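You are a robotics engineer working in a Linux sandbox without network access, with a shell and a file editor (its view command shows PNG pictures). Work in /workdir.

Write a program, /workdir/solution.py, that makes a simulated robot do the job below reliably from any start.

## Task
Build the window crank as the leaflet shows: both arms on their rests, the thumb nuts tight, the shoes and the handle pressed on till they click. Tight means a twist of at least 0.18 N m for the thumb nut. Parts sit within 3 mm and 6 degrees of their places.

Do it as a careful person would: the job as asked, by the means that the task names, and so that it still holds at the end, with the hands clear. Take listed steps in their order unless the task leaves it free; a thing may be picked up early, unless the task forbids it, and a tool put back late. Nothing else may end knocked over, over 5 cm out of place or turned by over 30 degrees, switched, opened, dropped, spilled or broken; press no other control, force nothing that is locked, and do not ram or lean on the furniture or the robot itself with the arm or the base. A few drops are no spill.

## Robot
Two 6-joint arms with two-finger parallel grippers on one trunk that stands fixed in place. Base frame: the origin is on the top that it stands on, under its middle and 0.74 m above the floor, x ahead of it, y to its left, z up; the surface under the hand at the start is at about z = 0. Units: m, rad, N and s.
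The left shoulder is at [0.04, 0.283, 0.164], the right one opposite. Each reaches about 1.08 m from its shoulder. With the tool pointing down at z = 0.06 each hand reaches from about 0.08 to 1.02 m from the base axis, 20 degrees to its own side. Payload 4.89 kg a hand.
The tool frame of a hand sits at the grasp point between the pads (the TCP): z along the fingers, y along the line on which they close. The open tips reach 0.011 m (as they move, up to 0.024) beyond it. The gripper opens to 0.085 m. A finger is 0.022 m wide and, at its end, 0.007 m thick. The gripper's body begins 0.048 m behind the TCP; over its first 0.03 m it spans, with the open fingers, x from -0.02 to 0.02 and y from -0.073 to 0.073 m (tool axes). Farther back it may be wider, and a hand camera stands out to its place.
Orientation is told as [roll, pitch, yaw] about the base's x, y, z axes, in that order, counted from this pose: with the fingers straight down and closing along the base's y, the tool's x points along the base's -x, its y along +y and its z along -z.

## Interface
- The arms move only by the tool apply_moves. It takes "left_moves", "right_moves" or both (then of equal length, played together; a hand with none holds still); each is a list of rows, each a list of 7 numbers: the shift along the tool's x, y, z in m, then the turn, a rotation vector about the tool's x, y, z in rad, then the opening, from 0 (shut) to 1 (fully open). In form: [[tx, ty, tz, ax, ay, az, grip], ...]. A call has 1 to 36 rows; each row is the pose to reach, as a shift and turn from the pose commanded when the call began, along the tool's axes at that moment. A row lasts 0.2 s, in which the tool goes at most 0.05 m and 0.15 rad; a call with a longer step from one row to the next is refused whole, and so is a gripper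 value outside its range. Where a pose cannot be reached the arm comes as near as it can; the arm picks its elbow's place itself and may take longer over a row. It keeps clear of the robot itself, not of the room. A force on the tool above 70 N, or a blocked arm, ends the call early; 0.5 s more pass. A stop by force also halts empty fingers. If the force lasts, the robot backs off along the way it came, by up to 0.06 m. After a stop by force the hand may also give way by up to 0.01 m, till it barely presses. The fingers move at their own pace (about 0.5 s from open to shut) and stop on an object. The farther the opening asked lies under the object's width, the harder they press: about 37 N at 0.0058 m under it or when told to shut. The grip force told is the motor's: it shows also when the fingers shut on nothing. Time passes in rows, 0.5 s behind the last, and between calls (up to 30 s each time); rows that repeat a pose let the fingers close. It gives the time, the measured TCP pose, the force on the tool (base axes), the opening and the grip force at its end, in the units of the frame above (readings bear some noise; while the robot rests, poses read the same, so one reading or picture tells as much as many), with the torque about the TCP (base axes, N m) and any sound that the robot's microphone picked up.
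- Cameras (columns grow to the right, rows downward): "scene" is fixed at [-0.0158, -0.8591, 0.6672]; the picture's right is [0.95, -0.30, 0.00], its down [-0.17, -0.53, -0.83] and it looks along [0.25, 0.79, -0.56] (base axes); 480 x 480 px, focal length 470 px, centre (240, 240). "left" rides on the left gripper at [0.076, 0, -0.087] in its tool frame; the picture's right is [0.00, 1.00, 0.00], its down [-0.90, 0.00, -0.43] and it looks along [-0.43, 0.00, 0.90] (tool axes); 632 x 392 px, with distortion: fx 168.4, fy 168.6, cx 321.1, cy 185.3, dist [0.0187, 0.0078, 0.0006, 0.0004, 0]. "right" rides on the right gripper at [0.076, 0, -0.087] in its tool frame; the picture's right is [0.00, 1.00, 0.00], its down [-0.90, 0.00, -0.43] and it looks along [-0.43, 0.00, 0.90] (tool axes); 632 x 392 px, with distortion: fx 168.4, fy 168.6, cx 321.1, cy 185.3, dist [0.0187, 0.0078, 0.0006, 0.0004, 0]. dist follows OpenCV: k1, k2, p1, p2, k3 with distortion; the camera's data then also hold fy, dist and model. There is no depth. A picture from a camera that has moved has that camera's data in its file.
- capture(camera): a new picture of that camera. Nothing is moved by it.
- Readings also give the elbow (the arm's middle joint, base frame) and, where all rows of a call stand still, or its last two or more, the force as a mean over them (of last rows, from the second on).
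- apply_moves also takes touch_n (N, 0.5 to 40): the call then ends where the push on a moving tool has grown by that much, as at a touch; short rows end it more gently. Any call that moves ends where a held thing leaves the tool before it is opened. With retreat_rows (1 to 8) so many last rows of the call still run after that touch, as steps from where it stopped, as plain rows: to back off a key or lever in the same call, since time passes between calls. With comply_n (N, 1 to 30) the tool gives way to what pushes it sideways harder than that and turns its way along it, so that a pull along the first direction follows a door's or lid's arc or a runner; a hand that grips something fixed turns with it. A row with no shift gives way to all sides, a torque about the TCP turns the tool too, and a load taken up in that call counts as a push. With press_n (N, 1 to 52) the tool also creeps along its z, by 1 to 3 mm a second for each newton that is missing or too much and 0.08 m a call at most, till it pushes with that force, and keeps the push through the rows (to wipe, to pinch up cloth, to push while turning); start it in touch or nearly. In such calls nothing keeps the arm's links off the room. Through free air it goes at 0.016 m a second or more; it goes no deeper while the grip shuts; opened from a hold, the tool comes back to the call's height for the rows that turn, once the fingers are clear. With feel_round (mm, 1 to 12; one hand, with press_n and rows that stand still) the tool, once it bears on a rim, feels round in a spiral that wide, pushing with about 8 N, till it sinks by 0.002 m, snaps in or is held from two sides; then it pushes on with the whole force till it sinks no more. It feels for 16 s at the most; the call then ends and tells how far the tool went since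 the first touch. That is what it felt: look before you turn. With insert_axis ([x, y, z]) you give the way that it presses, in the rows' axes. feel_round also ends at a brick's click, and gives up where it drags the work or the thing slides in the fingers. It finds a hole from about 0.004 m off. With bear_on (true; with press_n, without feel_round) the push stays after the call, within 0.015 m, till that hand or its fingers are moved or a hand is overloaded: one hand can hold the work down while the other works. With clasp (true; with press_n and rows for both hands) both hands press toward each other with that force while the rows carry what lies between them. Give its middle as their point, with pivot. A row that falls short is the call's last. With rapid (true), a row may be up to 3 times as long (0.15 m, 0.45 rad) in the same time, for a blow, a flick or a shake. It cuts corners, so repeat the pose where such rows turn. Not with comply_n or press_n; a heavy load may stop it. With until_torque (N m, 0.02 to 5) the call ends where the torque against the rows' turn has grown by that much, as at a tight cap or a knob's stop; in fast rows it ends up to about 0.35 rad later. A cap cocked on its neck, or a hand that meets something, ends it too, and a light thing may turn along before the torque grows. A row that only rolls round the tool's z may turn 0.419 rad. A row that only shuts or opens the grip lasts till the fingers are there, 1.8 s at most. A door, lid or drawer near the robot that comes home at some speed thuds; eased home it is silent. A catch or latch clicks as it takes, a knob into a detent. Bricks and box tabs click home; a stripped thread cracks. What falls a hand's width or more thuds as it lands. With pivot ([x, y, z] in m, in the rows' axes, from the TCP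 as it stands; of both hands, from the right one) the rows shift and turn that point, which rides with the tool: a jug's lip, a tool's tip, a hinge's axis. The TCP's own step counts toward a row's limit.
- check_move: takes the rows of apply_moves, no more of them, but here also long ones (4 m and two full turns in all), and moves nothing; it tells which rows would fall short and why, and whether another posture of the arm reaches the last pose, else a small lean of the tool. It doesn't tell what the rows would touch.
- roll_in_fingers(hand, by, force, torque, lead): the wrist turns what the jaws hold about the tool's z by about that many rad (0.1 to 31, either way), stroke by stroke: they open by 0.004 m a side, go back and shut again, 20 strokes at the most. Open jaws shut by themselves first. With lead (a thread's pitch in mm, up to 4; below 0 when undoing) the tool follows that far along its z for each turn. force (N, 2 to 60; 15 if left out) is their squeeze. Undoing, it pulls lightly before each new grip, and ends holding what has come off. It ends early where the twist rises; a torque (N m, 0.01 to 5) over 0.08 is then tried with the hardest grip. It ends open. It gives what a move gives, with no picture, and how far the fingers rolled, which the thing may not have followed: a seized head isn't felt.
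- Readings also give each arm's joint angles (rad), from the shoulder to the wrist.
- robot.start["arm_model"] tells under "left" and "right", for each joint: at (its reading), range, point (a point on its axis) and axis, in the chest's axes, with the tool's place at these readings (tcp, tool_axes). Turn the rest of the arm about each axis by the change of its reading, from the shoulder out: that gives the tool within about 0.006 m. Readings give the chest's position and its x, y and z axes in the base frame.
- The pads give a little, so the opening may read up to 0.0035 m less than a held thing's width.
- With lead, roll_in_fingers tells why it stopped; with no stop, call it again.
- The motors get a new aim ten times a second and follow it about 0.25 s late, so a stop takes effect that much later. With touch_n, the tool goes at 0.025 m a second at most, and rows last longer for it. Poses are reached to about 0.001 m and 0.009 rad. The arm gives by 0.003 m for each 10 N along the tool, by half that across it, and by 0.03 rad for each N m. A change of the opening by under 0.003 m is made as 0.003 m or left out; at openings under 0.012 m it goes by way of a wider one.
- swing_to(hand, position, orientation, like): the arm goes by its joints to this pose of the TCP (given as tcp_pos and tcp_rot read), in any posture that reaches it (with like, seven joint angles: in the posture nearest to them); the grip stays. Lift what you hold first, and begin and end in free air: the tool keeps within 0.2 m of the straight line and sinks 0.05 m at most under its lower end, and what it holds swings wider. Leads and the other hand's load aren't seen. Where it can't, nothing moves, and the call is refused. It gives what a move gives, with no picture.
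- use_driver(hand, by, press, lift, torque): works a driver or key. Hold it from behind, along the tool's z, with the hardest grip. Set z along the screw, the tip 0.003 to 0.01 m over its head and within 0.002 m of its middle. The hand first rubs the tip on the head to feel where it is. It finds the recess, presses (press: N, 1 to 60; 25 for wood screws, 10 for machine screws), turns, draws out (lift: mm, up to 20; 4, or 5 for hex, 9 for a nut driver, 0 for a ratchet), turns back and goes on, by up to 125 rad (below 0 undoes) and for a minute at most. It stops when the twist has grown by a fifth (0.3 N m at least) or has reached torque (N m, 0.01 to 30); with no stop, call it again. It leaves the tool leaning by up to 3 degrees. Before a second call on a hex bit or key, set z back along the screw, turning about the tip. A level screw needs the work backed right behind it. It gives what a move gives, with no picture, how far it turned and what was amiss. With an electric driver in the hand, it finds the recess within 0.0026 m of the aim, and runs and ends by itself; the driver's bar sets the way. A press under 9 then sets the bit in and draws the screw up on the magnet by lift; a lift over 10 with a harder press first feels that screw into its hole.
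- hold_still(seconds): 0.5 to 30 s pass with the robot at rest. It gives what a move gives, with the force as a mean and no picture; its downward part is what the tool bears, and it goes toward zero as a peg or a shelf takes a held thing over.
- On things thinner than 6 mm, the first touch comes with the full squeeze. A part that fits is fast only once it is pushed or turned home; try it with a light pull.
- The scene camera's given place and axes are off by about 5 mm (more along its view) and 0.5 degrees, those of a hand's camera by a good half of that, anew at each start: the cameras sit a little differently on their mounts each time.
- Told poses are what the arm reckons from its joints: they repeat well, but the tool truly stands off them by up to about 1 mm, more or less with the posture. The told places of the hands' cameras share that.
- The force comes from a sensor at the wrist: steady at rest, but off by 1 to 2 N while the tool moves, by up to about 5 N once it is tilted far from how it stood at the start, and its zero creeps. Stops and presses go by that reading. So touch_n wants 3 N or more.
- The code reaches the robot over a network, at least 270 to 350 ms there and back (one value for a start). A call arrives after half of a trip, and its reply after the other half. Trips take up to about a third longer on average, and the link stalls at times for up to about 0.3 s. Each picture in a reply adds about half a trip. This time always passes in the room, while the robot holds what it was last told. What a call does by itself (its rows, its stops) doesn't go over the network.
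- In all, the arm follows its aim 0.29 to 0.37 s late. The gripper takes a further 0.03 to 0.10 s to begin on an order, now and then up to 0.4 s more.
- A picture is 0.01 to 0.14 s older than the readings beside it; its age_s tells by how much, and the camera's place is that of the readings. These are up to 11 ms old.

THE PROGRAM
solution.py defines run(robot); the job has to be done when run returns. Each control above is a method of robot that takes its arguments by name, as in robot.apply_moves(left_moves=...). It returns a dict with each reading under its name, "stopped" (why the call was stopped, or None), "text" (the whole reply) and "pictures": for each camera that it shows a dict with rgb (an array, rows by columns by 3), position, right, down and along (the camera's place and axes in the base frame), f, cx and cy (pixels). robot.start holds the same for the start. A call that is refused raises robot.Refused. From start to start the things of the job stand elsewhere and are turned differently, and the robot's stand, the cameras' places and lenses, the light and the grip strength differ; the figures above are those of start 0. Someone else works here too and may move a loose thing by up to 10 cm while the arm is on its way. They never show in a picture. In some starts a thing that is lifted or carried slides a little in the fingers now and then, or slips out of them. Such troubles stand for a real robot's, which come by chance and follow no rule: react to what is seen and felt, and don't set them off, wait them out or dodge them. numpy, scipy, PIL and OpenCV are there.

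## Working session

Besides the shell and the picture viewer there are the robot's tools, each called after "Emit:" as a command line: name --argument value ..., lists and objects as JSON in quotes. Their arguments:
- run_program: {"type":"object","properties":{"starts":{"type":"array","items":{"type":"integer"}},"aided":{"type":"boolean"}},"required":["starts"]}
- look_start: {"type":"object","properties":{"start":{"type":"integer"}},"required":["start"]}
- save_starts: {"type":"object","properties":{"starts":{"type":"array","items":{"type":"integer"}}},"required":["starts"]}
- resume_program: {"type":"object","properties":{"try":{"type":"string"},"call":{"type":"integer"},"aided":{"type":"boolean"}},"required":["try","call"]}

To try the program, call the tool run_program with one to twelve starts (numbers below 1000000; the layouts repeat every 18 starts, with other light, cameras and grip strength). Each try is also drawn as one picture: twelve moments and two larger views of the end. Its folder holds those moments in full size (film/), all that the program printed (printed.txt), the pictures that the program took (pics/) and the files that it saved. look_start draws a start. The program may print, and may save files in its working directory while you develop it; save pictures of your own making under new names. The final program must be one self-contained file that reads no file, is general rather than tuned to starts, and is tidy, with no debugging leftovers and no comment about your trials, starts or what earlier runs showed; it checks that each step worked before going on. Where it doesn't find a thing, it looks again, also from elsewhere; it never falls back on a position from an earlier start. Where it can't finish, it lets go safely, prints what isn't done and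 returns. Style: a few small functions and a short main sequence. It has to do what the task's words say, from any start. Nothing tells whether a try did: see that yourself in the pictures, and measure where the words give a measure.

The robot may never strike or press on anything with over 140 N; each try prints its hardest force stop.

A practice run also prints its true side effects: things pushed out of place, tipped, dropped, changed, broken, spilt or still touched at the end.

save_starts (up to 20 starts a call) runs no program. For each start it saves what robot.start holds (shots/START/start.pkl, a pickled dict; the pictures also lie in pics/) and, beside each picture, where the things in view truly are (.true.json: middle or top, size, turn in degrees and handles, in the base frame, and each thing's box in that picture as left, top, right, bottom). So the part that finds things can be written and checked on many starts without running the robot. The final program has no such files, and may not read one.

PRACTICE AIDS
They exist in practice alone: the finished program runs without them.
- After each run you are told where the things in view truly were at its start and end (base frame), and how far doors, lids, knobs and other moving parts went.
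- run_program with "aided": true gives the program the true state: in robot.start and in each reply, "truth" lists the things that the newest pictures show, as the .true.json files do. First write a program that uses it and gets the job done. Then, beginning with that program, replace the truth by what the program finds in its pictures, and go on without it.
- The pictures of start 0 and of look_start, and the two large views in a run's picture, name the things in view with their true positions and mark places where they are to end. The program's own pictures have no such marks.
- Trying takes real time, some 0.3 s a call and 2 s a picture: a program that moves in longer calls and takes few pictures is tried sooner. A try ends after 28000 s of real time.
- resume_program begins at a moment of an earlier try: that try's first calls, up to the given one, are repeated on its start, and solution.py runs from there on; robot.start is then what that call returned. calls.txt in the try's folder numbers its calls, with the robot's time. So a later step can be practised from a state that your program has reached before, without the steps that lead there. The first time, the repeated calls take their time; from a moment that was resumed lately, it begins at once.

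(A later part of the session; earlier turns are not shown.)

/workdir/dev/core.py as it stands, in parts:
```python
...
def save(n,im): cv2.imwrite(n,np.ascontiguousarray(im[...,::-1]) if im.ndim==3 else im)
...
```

```bash
cd /workdir; cat src/80_handling.py
```

```text
# ---------------------------------------------------------------- taking and putting down

Grip = collections.namedtuple("Grip", "cost tool width lie")  # tool: in the part's frame; lie: the part in its goal's
Goal = collections.namedtuple("Goal", "cost pose approach", defaults=[0.025 * Z])  # approach: whence the part comes
Plan = collections.namedtuple("Plan", "hand grip goal")
SPINS = range(0, 360, 15)
# A hold, in mm: the part's width between the pads and the ends of the line along which they touch it. Then the turns
# about the part's z and y axes at which they can.
Hold = collections.namedtuple("Hold", "width a b spins rolls", defaults=[(0,)])
HOLDS = {"worm": Hold(9.4, (0, -38, 0), (0, -64, 0), (90, 270)),
         "arm": Hold(16.2, (36, 0, 3.6), (66, 0, 3.6), (0, 180)),
         "cover": Hold(58.3, (-54, 0, 14), (54, 0, 14), (0, 180)),
         "handle": Hold(6.1, (13, -18.25, 0), (35, -18.25, 0), (0, 180)),
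         "bushing": Hold(21.5, (0, 0, -6), (0, 0, 6), SPINS),
         "shoe": Hold(17.8, (0, 0, -7), (0, 0, 6.5), SPINS),
         "nut": Hold(25.6, (0, 0, -5), (0, 0, 5), SPINS)}
# These are good only for moving a part aside.
OTHER_HOLDS = {"handle": [Hold(18.7, (0, 0, 0), (0, -13, 0), (90, 270), (0, -45, 45, 90)),
                          Hold(18.9, (53, -28, 0), (53, -43, 0), (90, 270), (0, -45, 45, 90))],
               "arm": [Hold(16.2, (66, 0, 2), (130, 0, 2), (0, 180))],
               "cover": [Hold(58.3, (-54, 0, 10), (54, 0, 10), (0, 180))],
               "worm": [Hold(15.6, (0, -24, 0), (0, 24, 0), (90, 270))]}
# What it costs to let a part go at a tilt: it falls upright from a small one, and a round one also rests on its side.
TILT_COSTS = collections.defaultdict(lambda: ((0, 15, 30, 45, 75, 90, 180), (0, 0.5, 1.5, 6, 14, 30, 40)), {
    "bushing": ((0, 35, 55, 90, 125, 145, 180), (0, 1.2, 11, 8, 11, 1.2, 0)),
    "handle": ((0, 15, 30, 150, 165, 180), (0, 0.5, 9, 9, 0.5, 0)),
    "shoe": ((0, 30, 50, 90, 105, 180), (0, 1.2, 11, 8, 16, 16)),
    "nut": ((0, 15, 35, 90, 105, 180), (0, 1.2, 11, 8, 16, 16))})


@functools.cache
def grips(kind, hold, leans, slides):
    """Ways to grip the kind from above, leaning and off its middle by so much (degrees, mm), at several depths.
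    Those cost less that have more of the line of touch well on the pads, and the part's origin on the camera's side."""
    width, a, b, spins, rolls = hold
    line, found = np.linspace(a, b, 41) * MM, []
    for lean, slide, depth in itertools.product(leans, slides, (7, 5, 3.5, 2, 0, -2)):
        place = turn(lean * DEG * Y) @ DOWN @ shift(slide * MM, 0, depth * MM - tip_reach(width * MM))
        for spin, roll in itertools.product(spins, rolls):
            tool = shift(line[20]) @ turn(roll * DEG * Y) @ turn(spin * DEG * Z) @ place
            if kind not in ROUND or spin == 0:
                x, _, z = carry(inv(tool), line).T
                inside = np.minimum(0.011 - np.abs(x), tip_reach(width * MM) - z) / MM
                touch = np.clip(inside / 3, 0, 1).mean() * np.linalg.norm(line[-1] - line[0]) / MM
                room = SHAPES[kind].clearance(inv(tool), finger_points(width * MM + PLAY)).min() / MM
            if inside.max() > 1.8 and touch > 1.8 and room > 3:
                cost = 6 / touch - depth / 20 + abs(slide) / (10 if kind in ROUND else 25) + abs(lean) / 150
                unseen = kind not in ROUND and inv(tool)[0, 3] < -0.01
                found.append(Grip(cost + 1.5 * unseen, tool, width * MM, np.eye(4)))
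    return found


def building_grips(kind):
    leans = {"nut": (0,), "shoe": (0, -15, 15), "handle": (0, 180, -15, 15, -165, 165)}.get(kind, (0, -15, 15, -30, 30))
    slides = {"nut": (0,), "cover": (0, -12, 12, -24, 24), "arm": (0, -3, 3), "handle": (0,)}.get(kind, (0, -4, 4))
    return grips(kind, HOLDS[kind], leans, slides)


@functools.cache
def turning_grips(kind):
    """The grips with which a part may be moved to a free place, each with the best way to lay it down there."""
    leans = tuple(range(-60, 61, 15) if kind == "worm" else range(-180, 180, 15))
    slides = (0, -4, 4, -7, 7, -9, 9) if kind in (*ROUND, "handle") else tuple(range(-48, 49, 8))
    slants = np.arange(-75, 76, 15)
    puts = np.array([turn(slant * DEG * Y) @ DOWN for slant in slants])
    ups, found = puts[:, 2, :3].T, []
    body = (HAND_BALLS[:, :3] @ ups - HAND_BALLS[:, 3:]).min(0) - 8 * MM
    holds = [HOLDS[kind], *OTHER_HOLDS.get(kind, ())]
    for grip in (grip for hold in holds for grip in grips(kind, hold, leans, slides)):
        lows = (carry(inv(grip.tool), SHAPES[kind].skin) @ ups).min(0)
        drops = np.maximum(0.5 * MM, lows - np.minimum((finger_points(grip.width) @ ups).min(0) - 2 * MM, body))
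        tilts = np.arccos(np.clip(grip.tool[2, :3] @ ups, -1, 1)) / DEG
        costs = np.interp(tilts, *TILT_COSTS[kind]) + (slants / 35) ** 2 + drops / (10 * MM)
        best = costs.argmin()
        lie = shift((drops - lows)[best] * Z) @ puts[best] @ inv(grip.tool)
        lie = shift(-carry(lie, middle_of(kind)) * [1, 1, 0]) @ lie
        found.append(grip._replace(cost=grip.cost + costs[best], lie=lie))
    return found


def fits(cell, hand, part, T, width, approach=0 * Z):
    """Whether the hand can come to T along its fingers and by the approach, work them there and rise."""
    poses, gaps = [T, shift(approach) @ T, T @ shift(0, 0, -0.035), T], (width, min(width + cell.play, FULL))
    return cell.reaches(hand, poses, 1.2 * MM, gaps=gaps, but=[part])


def delivers(cell, hand, part, grip, goal):
    return fits(cell, hand, part, goal.pose @ grip.lie @ grip.tool, grip.width, goal.approach)


def plan(cell, part, grips, goals):
    """The best hand and grip with which the part can be taken where it lies and brought to one of the goals."""
    options, misses = [], 0
    for grip in grips:
        T = part.pose @ grip.tool
        if abs(T[2, 1]) < 0.42 and T[2, 2] < -0.45 and carry(T, finger_points(grip.width))[:, 2].min() > MM:
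            cost = grip.cost + 3 * abs(T[2, 1]) + 0.3 * cell.dice.random()
            options += [(cost + hand.strain(T), hand, grip) for hand in cell.hands]
    for cost, hand, grip in sorted(options, key=lambda option: option[0]):
        if cost < np.inf and misses < 40 and fits(cell, hand, part, part.pose @ grip.tool, grip.width):
            costs = [goal.cost + hand.strain(goal.pose @ grip.lie @ grip.tool) for goal in goals]
            for k in np.argsort(costs)[:min(150, np.isfinite(costs).sum())]:
                if delivers(cell, hand, part, grip, goals[k]):
                    return Plan(hand, grip, goals[k].pose @ grip.lie)
            misses += 1
    return None


def refit(cell, thing, view, leeway, start=None, axes=np.eye(3), reaches=(4, 2.5, 1.5, 1.5)):
    """The thing's pose as the view shows it, and how well the view bears that out."""
    views = [view.among(cell.besides(thing))]
    T = fit(thing.shape, thing.pose if start is None else start, views, leeway, reaches, axes)
    found = support(thing.shape, T, views)
    return T, found.sum() / max(len(found), 10)


def check_hold(cell, hand, view):
    """Notes how the load lies in the fingers now: it may have slid along the pads, and tipped between them."""
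    part, views, tip = hand.load, [view.among(cell.besides(hand.load))], hand.pose @ shift(0, 0, 0.02)
    small = part.kind in ROUND
    slides = np.outer(range(-6, 7, 2), (0.8, 0.6)) if small else itertools.product((0, -3, 3, -6, 6), (0, -3, 3))
    starts = [tip @ shift(x * MM, 0, z * MM) @ turn(pitch * DEG * Y) @ inv(tip) @ part.pose
              for (x, z), pitch in itertools.product(slides, [0] if small else (0, -4, 4, -8, 8, -13, 13))]

    def merit(T):
        moved = difference(inv(tip) @ T @ inv(part.pose) @ tip, np.eye(4))
        return evidence(part.shape, T, views) - np.linalg.norm(moved[:3]) / MM - 0.3 * np.linalg.norm(moved[3:]) / DEG

    leeway = (0.25, 0.3, 0.25, 0.2, 1, 0.2) if small else (1, 0.5, 1, 0.5, 1.5, 0.5)
    for reaches, kept in (((3,), 8), ((2.5, 1.5, 1.5), 1)):
        starts = sorted((fit(part.shape, T, views, leeway, reaches, tip[:3, :3]) for T in starts), key=merit)[-kept:]
    hand.carry_as(starts[0])


def back_out(hand, way=0.03):
    hand.glide(hand.aim @ shift(0, 0, -way), 0.015)


def pick(cell, part, hand, grip):
    hand.set_gap(grip.width + cell.play)
    T = part.pose @ grip.tool
    cell.travel(hand, T @ shift(0, 0, -0.035), [T, *way_out(T)])
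    part.pose, sureness = refit(cell, part, cell.look(hand), (2.5, 2.5, 0.4, 0.1, 0.1, 2))
    if sureness < 0.15:
        raise Trouble(f"the {part.kind} is no longer where it was")
    T = part.pose @ grip.tool
    hand.glide(T @ shift(0, 0, -0.02))
    hand.glide(T, 3 * MM, touch_n=5)
    if distance(hand.pose, T) < 2.5 * MM:
        if part.kind == "arm" and carry(T, finger_points(grip.width))[:, 2].min() > lowest(part.shape, part.pose):
            hand.glide(shift(-0.004 * Z) @ T, MM, touch_n=4)  # an arm is so thin that the tips must reach its support
        hand.set_gap(0)
    if hand.gap or not -4.5 * MM < hand.opening - grip.width < 2 * MM:
        hand.set_gap(max(hand.opening, grip.width) + cell.play)
        back_out(hand)
        cell.bar(hand, T)
        raise Trouble(f"the fingers did not close on the {part.kind}")
    hand.load, hand.source, part.width = part, part.pose, grip.width
    hand.carry_as(refit(cell, part, cell.look(hand), (2, 1.5, 0.1, 0.4, 0.4, 1.5), axes=hand.pose[:3, :3])[0])
    cell.drive(hand, straight(hand.aim, way_out(hand.aim)[0], 0.01))


def space(cell, part, points):
    """How far the points are from the clutter and from all things but the part."""
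    gaps = [thing.shape.clearance(thing.pose, points).min() for thing in cell.besides(part)]
    return min(cell.clutter_gaps[ground_index(points)].min(), *gaps)


def free_spots(cell, part, hands):
    """Other places of bare table that one of the hands reaches with ease, as goals. Near and roomy ones cost less."""
    spots, radius = [], np.linalg.norm(part.shape.skin - middle_of(part.kind), axis=1).max()
    for x, y in itertools.product(np.arange(0.16, 0.5, 0.03), np.arange(-0.57, 0.58, 0.03) + cell.base.pose[1, 3]):
        room, far = space(cell, part, np.array([[x, y, 0.008]])) - radius, np.linalg.norm([x, y, 0] - part.middle)
        in_reach = any(hand.strain(upright([x, y, 0.25])) < np.inf for hand in hands)
        cramped = any(np.linalg.norm([x, y, 0] - foot.middle) < 0.29 for foot in cell.all("foot"))
        if room > 0.015 and far > 0.045 and in_reach and not cramped:
            spots.append((3 * far + 40 * max(0, 0.05 - room) + 12 * max(0, 0.22 - x) + 0.1 * cell.dice.random(), x, y))
    return [Goal(cost, shift(x, y, 0) @ turn(yaw * DEG * Z))
            for cost, x, y in sorted(spots)[:40] for yaw in range(0, 360, 30)]


def put_down(cell, hand, goal):
    T = goal @ inv(hand.hold)
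    cell.travel(hand, shift(0.025 * Z) @ T, [T])
    hand.glide(T, 2.5 * MM, touch_n=5)
    tilted_arm = hand.load.kind == "arm" and goal[2, 2] < 0.9  # its gear has to pass between the fingers
    hand.let_go(0.04 if tilted_arm else 8 * MM)
    back_out(hand)


def put_back(cell, hand):
    """Takes the load off the work and lays it down: a small part in the open, where it shows best, and any other
    where it came from."""
    part = hand.load
    if distance(part.pose, hand.source) < 0.01:
        hand.let_go()
        return back_out(hand)
    way = -cell.base.pose[:3, 1] if part.kind == "handle" else Z
    cell.drive(hand, straight(hand.aim, shift(0.045 * way) @ hand.aim, 0.01))
    check_hold(cell, hand, cell.look(hand))
    lie = shift(*-carry(hand.source, middle_of(part.kind))[:2], 2 * MM - lowest(part.shape, hand.source)) @ hand.source
    spots, source = [spot.pose @ lie for spot in free_spots(cell, part, [hand])], [shift(MM * Z) @ hand.source]
    goals = spots + source if part.kind in ROUND else source + spots
    fitting = (goal for goal in goals if fits(cell, hand, part, goal @ inv(hand.hold), part.width))
    for goal in itertools.islice(fitting, 5):
        with contextlib.suppress(NoWay):
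            return put_down(cell, hand, goal)
    raise NoWay(f"there is no place to lay the {part.kind} down")


def stands_ready(cell, part):
    """Whether a part lies flat and right side up, so that it can be built in as it is gripped."""
    skin = carry(shift(MM * Z) @ part.pose, part.shape.skin)
    leans_on_board = any(board.shape.clearance(board.pose, skin).min() < 0.6 * MM for board in cell.all("board"))
    return tilt_of(part) < 1 * DEG and not part.fallen and not (leans_on_board and part.kind in ROUND)


def take(cell, part, grips, goals):
    """Picks the part up by the best plan for which there is a way. Returns that plan, if there is one."""
    for _ in range(10):
        way = plan(cell, part, grips, goals)
        with contextlib.suppress(NoWay):
            if way:
                pick(cell, part, way.hand, way.grip)
            return way
    return None


def slides(cell, part):
    """Ways by which the part can slide, first those that soon end in the open and lay it right side up."""
    skin, found = carry(shift(2 * MM * Z) @ part.pose, part.shape.skin), []
    touching = np.min([thing.shape.clearance(thing.pose, skin) for thing in cell.besides(part)], axis=0) == 0
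    skin = skin if touching.all() else skin[~touching]
    for way in map(heading, rotvec(cell.base.pose)[2] + np.arange(0, 360, 5) * DEG):
        rooms = ((far, space(cell, part, skin + far * way)) for far in np.arange(0.02, 0.33, 0.02))
        costs = [(far - 10 * min(room, 0.045) + 0.08 * way @ part.pose[:3, 2], far * way)
                 for far, room in itertools.takewhile(lambda pair: pair[1] > 0, rooms)]
        found += sorted(costs, key=lambda pair: pair[0])[:1]
    return [way for _, way in sorted(found, key=lambda pair: pair[0])]


def pushes(cell, part):
    """Tool poses with the back of a shut finger behind the part, each with the way that it is to go."""
    floor = max(lowest(part.shape, part.pose), 0) + 2 * MM
    for way in slides(cell, part):
        for aim in [part.middle, *cell.dice.choice(carry(part.pose, part.shape.skin), 8)]:
            line = aim - np.outer(np.arange(0.2, 0, -2 * MM), unit(way))
            start = line[np.argmax(part.shape.clearance(part.pose, line) < 0.02)] * [1, 1, 0] + floor * Z
            for lean, side in itertools.product(np.array([0, 20, -20, 35, -35]) * DEG, (1, -1)):
                tip = frame(start + 0.011 * abs(np.sin(lean)) * Z, -Z, side * np.cross(way, Z)) @ turn(lean * Y)
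                if space(cell, part, carry(tip @ shift(0, 0, -tip_reach(0)), finger_points(0.0))) > MM:
                    yield tip @ shift(0, 0, -tip_reach(0)), way + 0.012 * unit(way)


def shove(cell, part):
    """Pushes a part that cannot be gripped into the open."""
    for (T, way), hand in itertools.product(itertools.islice(pushes(cell, part), 600), cell.hands):
        rows = straight(T, shift(way) @ T, 0.02)
        if cell.reaches(hand, [T], MM, gaps=[0.0]) and cell.reaches(hand, rows, MM, gaps=[0.0], but=[part]):
            hand.set_gap(0)
            cell.travel(hand, T @ shift(0, 0, -0.03), [T, rows[-1]])
            if hand.glide(T, 3 * MM, touch_n=5):
                hand.glide(shift(2 * MM * Z) @ hand.pose)
            hand.glide(shift(way) @ hand.aim, 5 * MM, touch_n=7)
            part.pose, part.fallen = shift((hand.pose - T)[:3, 3] * [1, 1, 0]) @ part.pose, True
            hand.glide(shift(-0.005 * unit(way)) @ hand.aim)
            return back_out(hand)
    raise Trouble(f"the {part.kind} lies where no hand can take it")


def move_aside(cell, part, hands):
    """Lays the part on a free place for one of the hands, as upright as can be. If it is out of reach otherwise, the
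    fingers open less wide and the arms come nearer to the robot itself."""
    berth = cell.berth
    try:
        for cell.berth, cell.play in itertools.product(BERTHS[BERTHS <= berth], (PLAY, 4 * MM)):
            way = take(cell, part, turning_grips(part.kind), free_spots(cell, part, hands))
            if way:
                return put_down(cell, way.hand, way.goal)
    finally:
        cell.berth, cell.play = berth, PLAY
    shove(cell, part)


def builders(cell, part, goals):
    """The hands that could bring the part to one of the goals if it lay in the open; a ready one keeps its side up."""
    ready = stands_ready(cell, part)
    grips = [grip for grip in building_grips(part.kind) if not ready or (part.pose @ grip.tool)[2, 2] < 0]
    pairs = sorted(itertools.product(grips, goals), key=lambda _: cell.dice.random())[:300]
    hands = [hand for hand in cell.hands if any(delivers(cell, hand, part, *pair) for pair in pairs)]
    if not hands:
        raise NoWay(f"no hand can bring the {part.kind} to its seat")
    return hands


def fetch(cell, kind, goals):
    """Picks up a part of the kind for one of the goals, after standing it up or moving it if need be."""
    near = goals[0].pose[:3, 3]
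    for _ in range(6):
        part = locate(cell, kind, near)
        if kind == "bushing" and part.pose[2, 2] < 0:
            part.pose = part.pose @ turn(np.pi * X)
        way = stands_ready(cell, part) and take(cell, part, building_grips(kind), goals)
        if way:
            return way
        move_aside(cell, part, builders(cell, part, goals))
        near = part.middle
    raise Trouble(f"the {kind} could not be stood up")
```

```bash
cd /workdir; cat src/90_job.py
```

```text
# ---------------------------------------------------------------- building

STUDS = (-31.5 * MM, 31.5 * MM)
PIN = shift(0.125, 0, 0.0113)  # a shoe's seat on its arm
# How a part may stand off its seat: a nut stands higher, a shoe swings with its arm.
PLAYS = {"nut": [shift(0, 0, z * MM) for z in (-2, 0, 4, 8)],
         "shoe": [shift(0, y * MM, 2 * MM) for y in (0, -2, 2, -4, 4)]}


def arm_seat(x):
    """An arm's tip lies on its rest, with a little more room to the lip."""
    return shift(x, 0, 0.0777) @ turn((0.33 if x > 0 else 179.67) * DEG * Z)


def check_base(cell, view):
    """Follows the base if it has been nudged. Returns whether the view shows it at its place."""
    start = cell.base.pose @ view.hand.skew
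    T, sureness = refit(cell, cell.base, view, (1.5, 1.5, 0.3, 0.03, 0.03, 0.3), start)
    if sureness > 0.2:
        cell.move_base(nudged(start, difference(T, start) * [1, 1, 0, 0, 0, 1]) @ inv(view.hand.skew))
    return sureness > 0.2


def check_seat(cell, part, view, leeway):
    """Notes how a built-in part really sits. Returns whether the view shows it."""
    base = cell.base.pose @ view.hand.skew
    T, sureness = refit(cell, part, view, leeway, base @ part.seat, axes=base[:3, :3])
    if sureness > 0.15:
        part.seat = inv(base) @ T
        cell.move_base(cell.base.pose)
    return sureness > 0.15


def way_in(cell, kind):
    """The direction in which a part goes on."""
    return cell.base.pose[:3, 1] if kind == "handle" else -Z


def tool_for(cell, hand, seat, back=0.0):
    """The tool pose that holds the load so far short of its seat."""
    return shift(-back * way_in(cell, hand.load.kind)) @ cell.base.pose @ hand.skew @ seat @ inv(hand.hold)


def short_of(cell, hand, seat):
    """How far the load still is from its seat."""
    return (tool_for(cell, hand, seat) - hand.pose)[:3, 3] @ way_in(cell, hand.load.kind)


def bring(cell, kind, seats, hover, drop=0.0):
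    """Fetches a part, holds it so far short of one of its seats, and looks at it and the base from there."""
    for hand in cell.hands:
        hand.heard = ""
    approach = (drop - hover) * way_in(cell, kind)
    hand, _, goal = fetch(cell, kind, [Goal(0, cell.base.pose @ shift(drop * Z) @ seat, approach) for seat in seats])
    seat = shift(-drop * Z) @ inv(cell.base.pose) @ goal
    cell.placing = hand.load, seat
    cell.travel(hand, tool_for(cell, hand, seat, hover), [tool_for(cell, hand, seat, drop)])
    view = cell.look(hand)
    if not check_base(cell, view):
        raise Trouble("the base is no longer where it was")
    check_hold(cell, hand, view)
    return hand, seat, view


def enter(cell, hand, seat, entry, depth=0.008, early=0.006):
    """Starts the load on its stud, pin or shaft. If it meets something early, pushes a little, and then feels for
    the hole. Returns how far the load is from its seat then."""
    hand.settle(tool_for(cell, hand, seat, entry + 0.005))
    touched = hand.glide(tool_for(cell, hand, seat, entry - depth), 1 * MM, touch_n=5)
    for options in ({"rows": 12}, {"feel_round": 4}):
        if touched and short_of(cell, hand, seat) > entry - early:
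            hand.press(8, way_in(cell, hand.load.kind), **options)
    return short_of(cell, hand, seat)


def leave(cell, hand, seat):
    """Lets the load go on its seat, and makes sure that it is there unless it was heard to click home."""
    part = hand.load
    hand.let_go()
    part.seat, cell.placing = seat, (part, seat)
    cell.move_base(cell.base.pose)
    back_out(hand, 0.045)
    if not cell.heard_click():
        confirm(cell, part, hand)


def has_colour(part, T, views):
    """Whether the views show the part's material where it would be at this pose."""
    solid = part.shape.solids[0]
    points = carry(T @ solid.place, solid.half * list(itertools.product((-0.55, 0, 0.55), repeat=3)))
    found = np.concatenate([sample(view.materials[solid.material], view.project(points)[None])[0, view.sees(points)]
                            for view in views])
    return found.sum() > 0.2 * len(found)


def sits(cell, part, views):
    """Whether the views show a built-in part on its seat."""
    base, views = cell.base.pose @ views[0].hand.skew, [view.among(cell.besides(part)) for view in views]
    seats = [base @ part.seat @ play for play in PLAYS.get(part.kind, [np.eye(4)])]
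    poses = [fit(part.shape, seat, views, (1.5, 1.5, 2, 1, 1, 1.5), axes=base[:3, :3]) for seat in seats]
    T = max(poses, key=lambda T: evidence(part.shape, T, views))
    seat = min(seats, key=lambda seat: steps_needed([seat, T], 0.01))
    off, found = difference(T, seat), support(part.shape, T, views)
    there = found.sum() > 0.34 * max(len(found), 10) and (part.kind not in ROUND or has_colour(part, T, views))
    if not (there and np.linalg.norm(off[3:]) < 4 * DEG and np.linalg.norm(off[:3] / [3, 3, 4]) < MM):
        return False
    part.seat = inv(base) @ seat
    return True


def confirm(cell, part, hand=None):
    """Raises Trouble unless the part is seen on its seat, from where the hand is or else from other sides."""
    views = []
    for _ in range(3):
        hands = [view.hand for view in views[:1]]
        views.append(cell.look(hand) if hand and not views else cell.look_at(part.middle, 0.15, hands, views))
        if check_base(cell, views[-1]) and sits(cell, part, views[-2:]):
            return cell.move_base(cell.base.pose)
    part.seat, part.fallen = None, True
    raise Trouble(f"the {part.kind} is not on its seat")


def review(cell, part, seat):
    """Notes whether the part that was being built in when something went wrong is on its seat or not.
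    One that has clicked is; a handle that has not must come off again."""
    if cell.heard_click():
        part.seat = seat
        return cell.move_base(cell.base.pose)
    cell.things = cell.besides(part)
    if len(cell.all(part.kind)) < STOCK[part.kind]:
        cell.things.append(part)
        off = carry(cell.base.pose @ seat, middle_of(part.kind)) - part.middle
        if part.kind != "handle" and np.linalg.norm(off[:2]) < 0.04:
            part.pose, part.seat = cell.base.pose @ seat, seat
            with contextlib.suppress(Trouble):
                return confirm(cell, part)
            part.seat = None


def built(cell, kind, x=0.0):
    """The part of the kind that is built in, on this side of the base if there are two."""
    return next((part for part in cell.all(kind) if part.seat is not None and part.seat[0, 3] * x >= 0), None)


def hand_over(cell, point, gap, spins=SPINS, leans=(0,)):
    """Brings the nearest hand, with its fingers down and this far apart, above the pose in which their tips are at the
    point. Returns it and that pose."""
    yaw = rotvec(cell.base.pose)[2]
    for lean in leans:
        tips = [upright(point, yaw + spin * DEG) @ turn(lean * DEG * Y) for spin in spins]
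        options = [(hand, tip @ shift(0, 0, -tip_reach(gap))) for hand in cell.hands for tip in tips]
        for hand, T in sorted(options, key=lambda option: steps_needed([option[0].pose, option[1]], 0.015)):
            if cell.reaches(hand, [T], MM, gaps=[gap]):
                hand.set_gap(gap)
                cell.travel(hand, shift(0.02 * Z) @ T, [T])
                return hand, shift((cell.base.pose @ hand.skew - cell.base.pose)[:3, 3]) @ T
    raise NoWay(f"no hand can reach {np.round(point, 3)}")


def spun(seat):
    return [seat @ turn(spin * DEG * Z) for spin in SPINS]


def set_in(cell, kind, seats, entry, drop=0.0):
    if built(cell, kind, seats[0][0, 3]):
        return
    hand, seat, _ = bring(cell, kind, seats, max(entry + 0.012, 0.05), drop)
    enter(cell, hand, seat, entry)
    hand.glide(shift((drop - 0.003 - short_of(cell, hand, seat)) * Z) @ hand.aim, 2 * MM, touch_n=8)
    if short_of(cell, hand, seat) > drop + 0.0035:
        check_hold(cell, hand, cell.look(hand))
    if short_of(cell, hand, seat) > drop + 0.0035:
        raise Trouble(f"the {kind} does not go down to its seat")
    leave(cell, hand, seat)


def screw_nut(cell, x):
    if built(cell, "nut", x):
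        return
    hand, seat, _ = bring(cell, "nut", spun(shift(x, 0, 0.1115)), 0.021)
    if not 0.003 < enter(cell, hand, seat, 0.0126, 0.011, 0.002) < 0.0115:
        raise Trouble("the nut does not sit on its stud's end")
    hand.screw()
    leave(cell, hand, seat)


def tighten(cell, x):
    """Takes the nut anew and makes sure that it is tight now that both are on."""
    screw_nut(cell, x)
    nut = built(cell, "nut", x)
    cell.placing = nut, nut.seat
    hand, T = hand_over(cell, nut.middle - 0.004 * Z, 0.038)
    hand.settle(shift(0.012 * Z) @ T)
    tight = not hand.glide(T, 3 * MM, touch_n=5) and hand.screw()
    hand.set_gap(0.038)
    back_out(hand)
    if not tight:
        raise Trouble("the nut does not come tight")


def push_home(cell, hand, way, what):
    """Pushes harder and harder until there is a click."""
    start = hand.aim
    for depth in np.arange(1, 15, 1.5):
        if cell.heard_click() or -hand.force @ way > 35:
            break
        hand.follow([shift(depth * MM * way) @ start] * 3)
    hand.glide(hand.pose)
    if not cell.heard_click():
        raise Trouble(f"the {what} did not click")


def slide_on(cell, hand, seat, entry):
    if enter(cell, hand, seat, entry, entry - 0.002) > entry / 2:
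        raise Trouble(f"the {hand.load.kind} does not go on")


def pin_of(cell, x, view):
    """The seat of the shoe on this side, as the view shows its arm."""
    arm = built(cell, "arm", x)
    if not check_seat(cell, arm, view, (0.4, 0.4, 0.3, 0.05, 0.05, 1.5)):
        raise Trouble("the arm does not show on its rest")
    return arm.seat @ PIN


def set_shoe(cell, x):
    hand, seat, view = bring(cell, "shoe", spun(built(cell, "arm", x).seat @ PIN), 0.025)
    pin = pin_of(cell, x, view)
    seat[:3, 3] = pin[:3, 3]
    slide_on(cell, hand, seat, 0.011)
    leave(cell, hand, pin)


def straighten(cell, x, least):
    """Brings an arm's pin between least and 1.5 mm off the base's middle line, by shutting the fingers on its shoe."""
    shoe, place = built(cell, "shoe", x), arm_seat(x) @ PIN
    aim = None
    for _ in range(4):
        view = cell.look_at(shoe.middle, 0.15)
        if check_base(cell, view):
            shoe.seat = pin_of(cell, x, view) @ shift(0, 0, 2 * MM)
            cell.move_base(cell.base.pose)
            if least < shoe.seat[1, 3] < 1.5 * MM:
                return
            aim = place if aim is None else shift(0, np.clip((place - shoe.seat)[1, 3], -1.5 * MM, 1.5 * MM), 0) @ aim
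            tips = carry(cell.base.pose @ aim, 1.7 * MM * Z)
            hand, T = hand_over(cell, tips, 0.04, (0, 180, -20, 20, 160, 200), (0, -15, 15, -25, 25))
            hand.settle(shift(0.012 * Z) @ T)
            if not hand.glide(T, 3 * MM, touch_n=5):
                hand.set_gap(0.013)
            hand.set_gap(0.04)
            back_out(hand)
    raise Trouble("the arm does not lie straight on its rest")


def fit_shoe(cell, x):
    """Sets a shoe on its pin and presses it down with the shut fingers' tips, well clear of the rest's lip."""
    if not built(cell, "shoe", x):
        set_shoe(cell, x)
    shoe = built(cell, "shoe", x)
    cell.placing = shoe, arm_seat(x) @ PIN
    if not cell.heard_click():
        straighten(cell, x, 0.0)
    if not cell.heard_click():
        hand, T = hand_over(cell, shoe.middle + 0.008 * Z, 0.0)
        hand.glide(shift(0.003 * Z) @ T)
        hand.glide(shift(-0.006 * Z) @ T, 2 * MM, touch_n=5)
        push_home(cell, hand, -Z, "shoe")
        back_out(hand)
    straighten(cell, x, -1.5 * MM)


def fit_handle(cell):
    if built(cell, "handle"):
        return
    worm, hanging = cell.all("worm")[0], frame([0, -0.052, 0.08], X, -Z)
    seats = [hanging @ turn(roll * DEG * Y) for roll in (-90, 90, -75, 75, -60, 60)]
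    hand, seat, view = bring(cell, "handle", seats, 0.024)
    check_seat(cell, worm, view, (0.7, 1, 0.3, 0.3, 0.1, 1))
    axis = worm.seat @ shift(0, 0, -0.08)
    slide_on(cell, hand, axis @ seat, 0.014)
    push_home(cell, hand, way_in(cell, "handle"), "handle")
    leave(cell, hand, hanging)


def check_arms(cell):
    """Makes sure that pressing the handle on has left both arms on their rests."""
    find_base_again(cell)
    for x in STUDS:
        straighten(cell, x, -1.5 * MM)


def set_worm(cell):
    set_in(cell, "worm", [shift(0, 0, 0.08)], 0.016)


def set_bushing(cell, x):
    set_in(cell, "bushing", spun(shift(x, 0, 0.0715)), 0.0472, drop=0.018)


def set_arm(cell, x):
    set_in(cell, "arm", [arm_seat(x)], 0.035)


def set_cover(cell):
    set_in(cell, "cover", [shift(0, 0, 0.082) @ turn(a * Z) for a in (0, np.pi)], 0.0307)


# ---------------------------------------------------------------- the job

def at_both_ends(name, step):
    return [(f"{which} {name}", functools.partial(step, x=x)) for which, x in zip(("first", "second"), STUDS)]


STEPS = [("looking over the bench", get_to_know),
         ("worm", set_worm),
         *at_both_ends("bushing", set_bushing),
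         *at_both_ends("arm", set_arm),
         ("cover", set_cover),
         *at_both_ends("thumb nut on", screw_nut),
         *at_both_ends("thumb nut tight", tighten),
         *at_both_ends("shoe", fit_shoe),
         ("handle", fit_handle),
         ("last check of the arms", check_arms)]


def free_hands(cell):
    """Backs both hands away from the work, and lays down what they still hold."""
    for hand in cell.hands:
        if hand.load:
            put_back(cell, hand)
        elif hand.pose[2, 3] < 0.15:
            hand.let_go()
            back_out(hand, 0.04)


def attempt(cell, step, tries=10):
    """Tries a step until it works, with the arms nearer to the robot itself each time. Returns whether it did."""
    cell.barred, cell.placing = [], None
    for tried in range(tries):
        cell.berth = BERTHS[:tried + 1][-1]
        try:
            if tried:
                free_hands(cell)
            if tried and step is not get_to_know:
                find_base_again(cell)
            if cell.placing:
                review(cell, *cell.placing)
            step(cell)
            return True
        except (Trouble, ValueError, cv2.error) as trouble:  # the last two: a picture that allows no fit
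            print(f"Trouble: {trouble}")
    return False


def withdraw(cell):
    """Leaves the work, with both hands empty and clear of it."""
    cell.barred = []
    with contextlib.suppress(Trouble):
        free_hands(cell)
    for hand in cell.hands:
        with contextlib.suppress(Trouble):
            cell.park(hand)


def run(robot):
    cell = Cell(robot)
    for done, (_, step) in enumerate(STEPS):
        if not attempt(cell, step):
            print("Not done:", ", ".join(name for name, _ in STEPS[done:]))
            break
    withdraw(cell)
```

```bash
cd /workdir; cat > /tmp/mont.py <<'E'
import sys
from PIL import Image, ImageDraw
run=sys.argv[1]; names=sys.argv[2:]
import glob
ims=[]
for n in names:
    f=glob.glob(f'/workdir/runs/{run}/pics/{int(n):03d}_*.png')[0]
    im=Image.open(f).convert('RGB'); d=ImageDraw.Draw(im); d.text((4,4),f.split('/')[-1],fill=(255,255,0)); ims.append(im)
c=2 if len(ims)<=6 else 3
W,H=632,392
m=Image.new('RGB',(W*c,H*((len(ims)+c-1)//c)))
for i,im in enumerate(ims): m.paste(im,(W*(i%c),H*(i//c)))
m.save('/tmp/a.png')
E
python3 /tmp/mont.py 063_start186 613 616 619 622; cp /tmp/a.png /tmp/b186.png; python3 /tmp/mont.py 063_start188 860 863 866 869; cp /tmp/a.png /tmp/b188.png;  python3 /tmp/mont.py 063_start190 472 475 478 482 485 490 493 496 499 502 506 509
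```

```text
(no output)
```

View /tmp/b186.png

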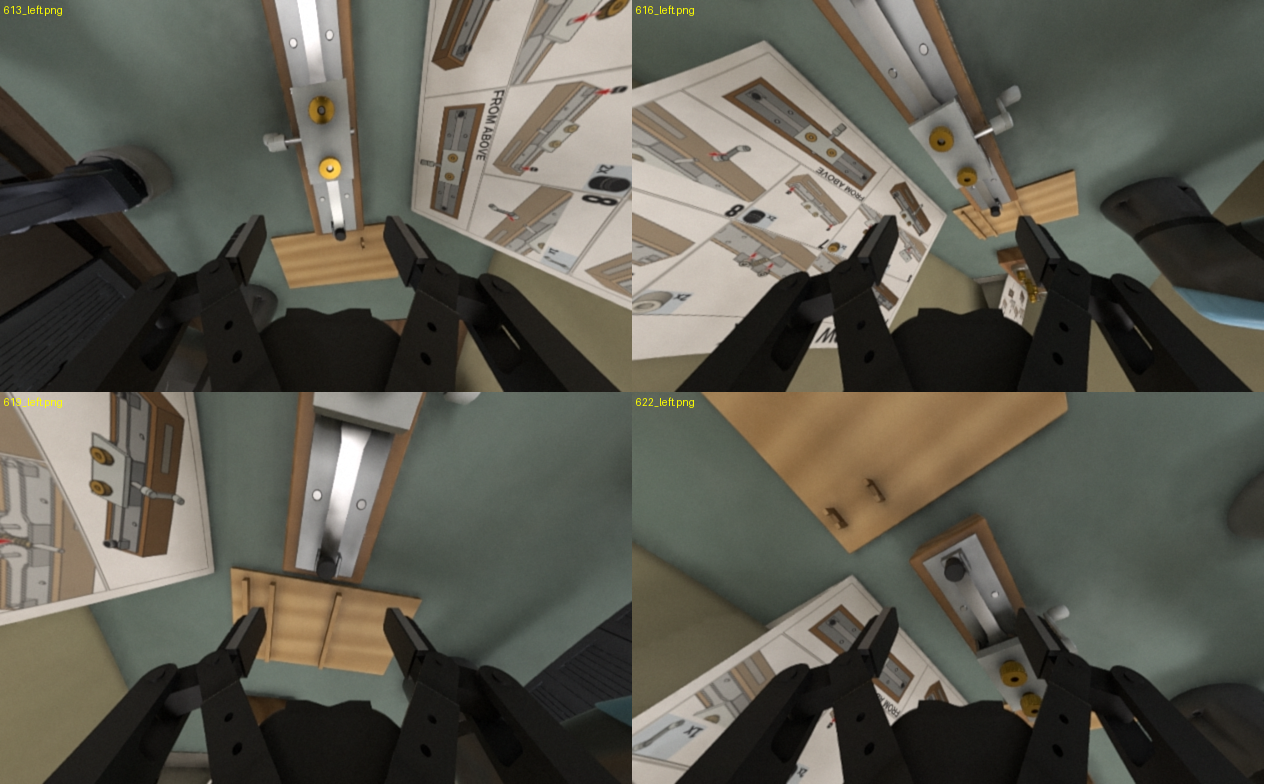

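View /tmp/b188.png

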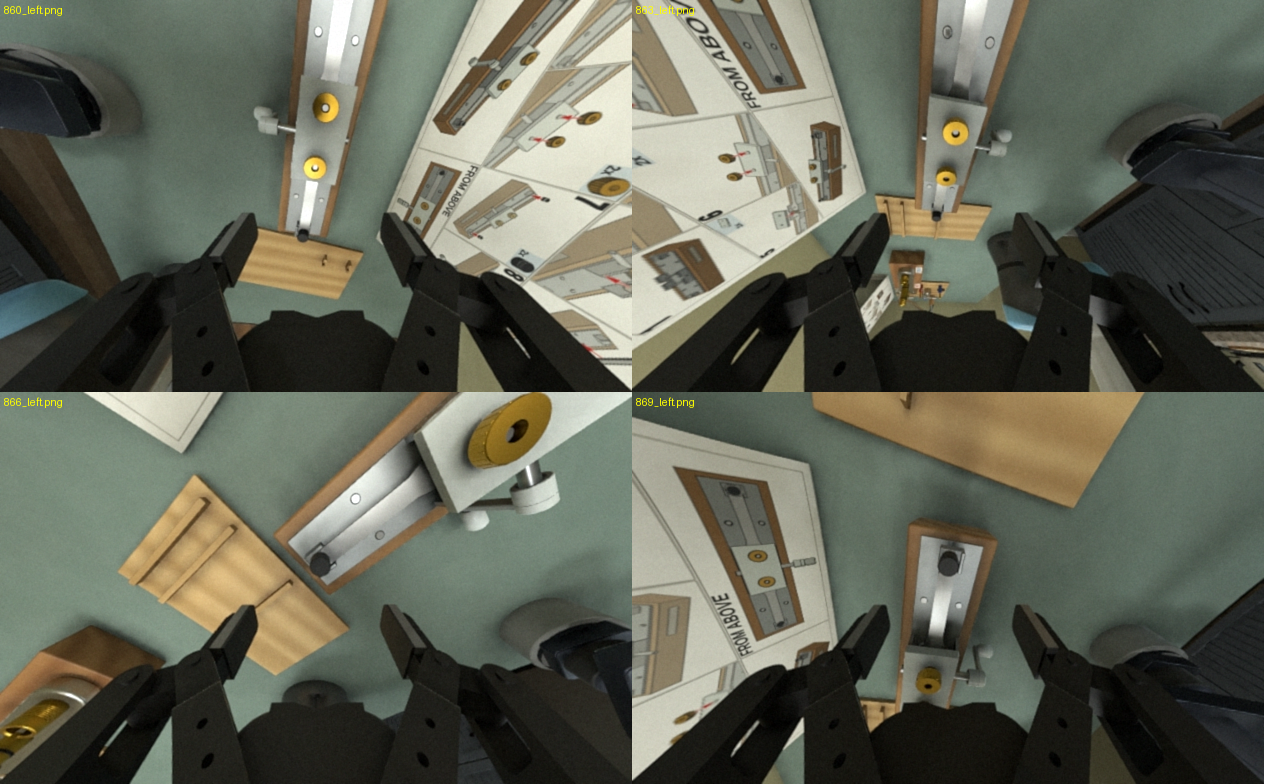

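View /tmp/a.png

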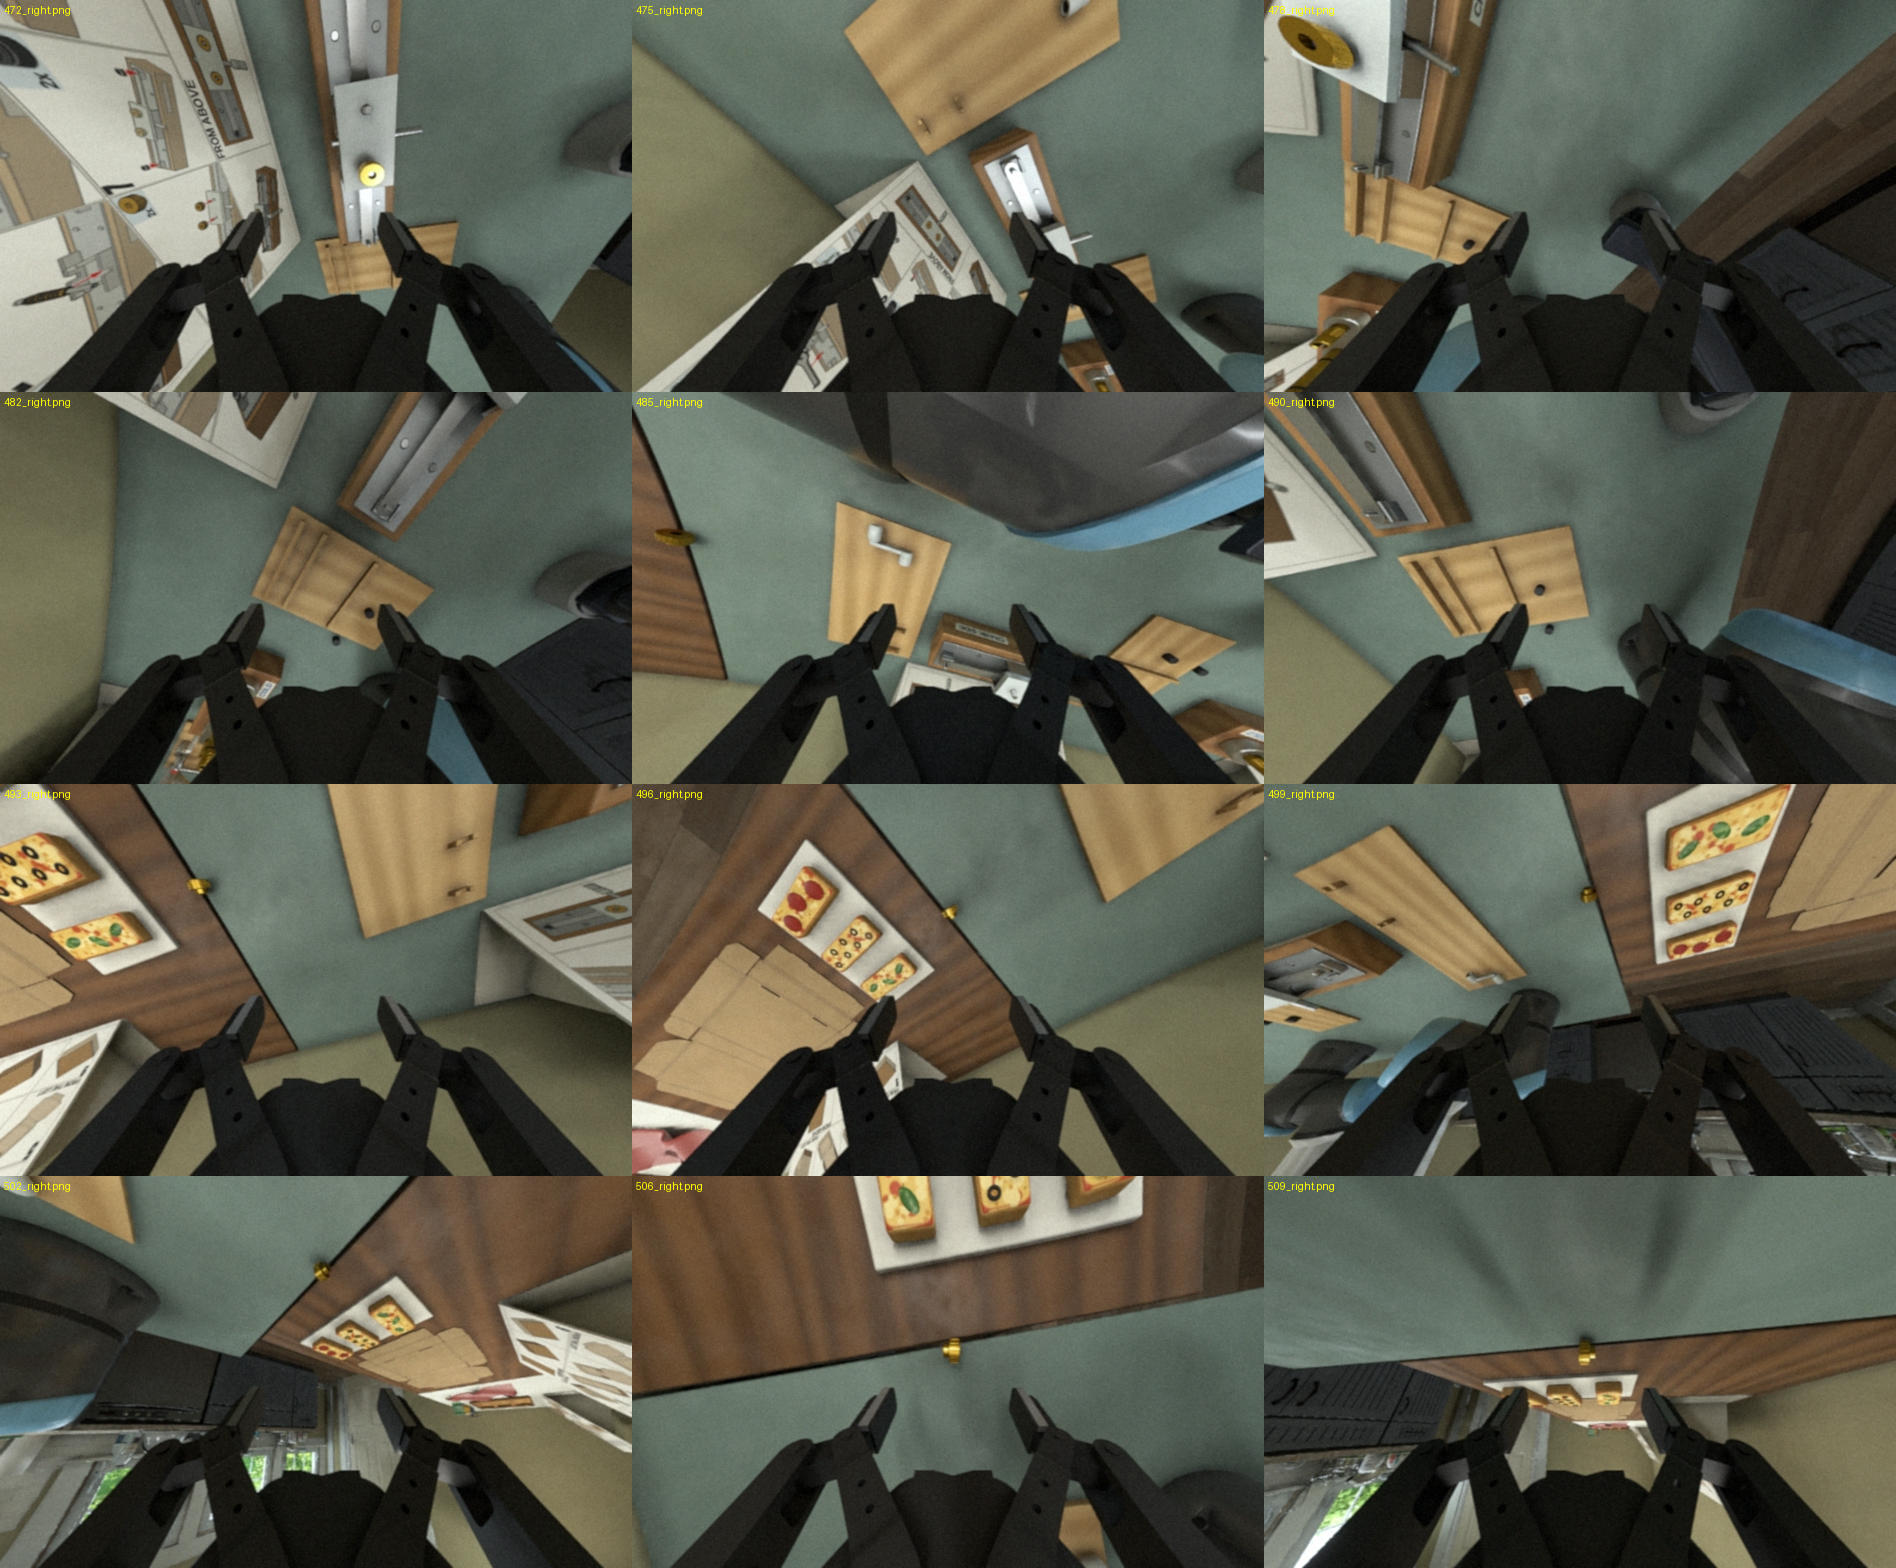

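```bash
cd /workdir; python3 /tmp/mont.py 063_start190 724 727 731 754 784 795 820 824 828 845 849 853; sed -n '660,800p' runs/063_start190/calls.txt | awk '{printf "%s:%s ", $1, substr($4,1,5)}'
```

```text
660:apply 661:captu 662:check 663:apply 664:captu 665:check 666:apply 667:captu 668:apply 669:check 670:apply 671:captu 672:apply 673:apply 674:apply 675:apply 676:apply 677:apply 678:apply 679:check 680:apply 681:captu 682:check 683:apply 684:captu 685:check 686:apply 687:apply 688:captu 689:check 690:apply 691:captu 692:check 693:apply 694:captu 695:apply 696:check 697:check 698:apply 699:check 700:check 701:apply 702:check 703:check 704:apply 705:check 706:check 707:apply 708:check 709:apply 710:captu 711:check 712:apply 713:captu 714:check 715:apply 716:apply 717:captu 718:check 719:apply 720:captu 721:check 722:apply 723:captu 724:apply 725:check 726:apply 727:apply 728:apply 729:apply 730:apply 731:check 732:apply 733:apply 734:captu 735:check 736:apply 737:captu 738:check 739:apply 740:captu 741:check 742:apply 743:captu 744:check 745:apply 746:captu 747:check 748:apply 749:captu 750:check 751:apply 752:captu 753:check 754:apply 755:captu 756:check 757:apply 758:captu 759:apply 760:check 761:apply 762:captu 763:apply 764:apply 765:apply 766:captu 767:apply 768:check 769:apply 770:apply 771:apply 772:apply 773:check 774:apply 775:apply 776:captu 777:check 778:apply 779:captu 780:check 781:apply 782:captu 783:apply 784:check 785:apply 786:captu 787:apply 788:apply 789:apply 790:captu 791:apply 792:check 793:apply 794:apply 795:apply 796:check 797:apply 798:check 799:apply 
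```

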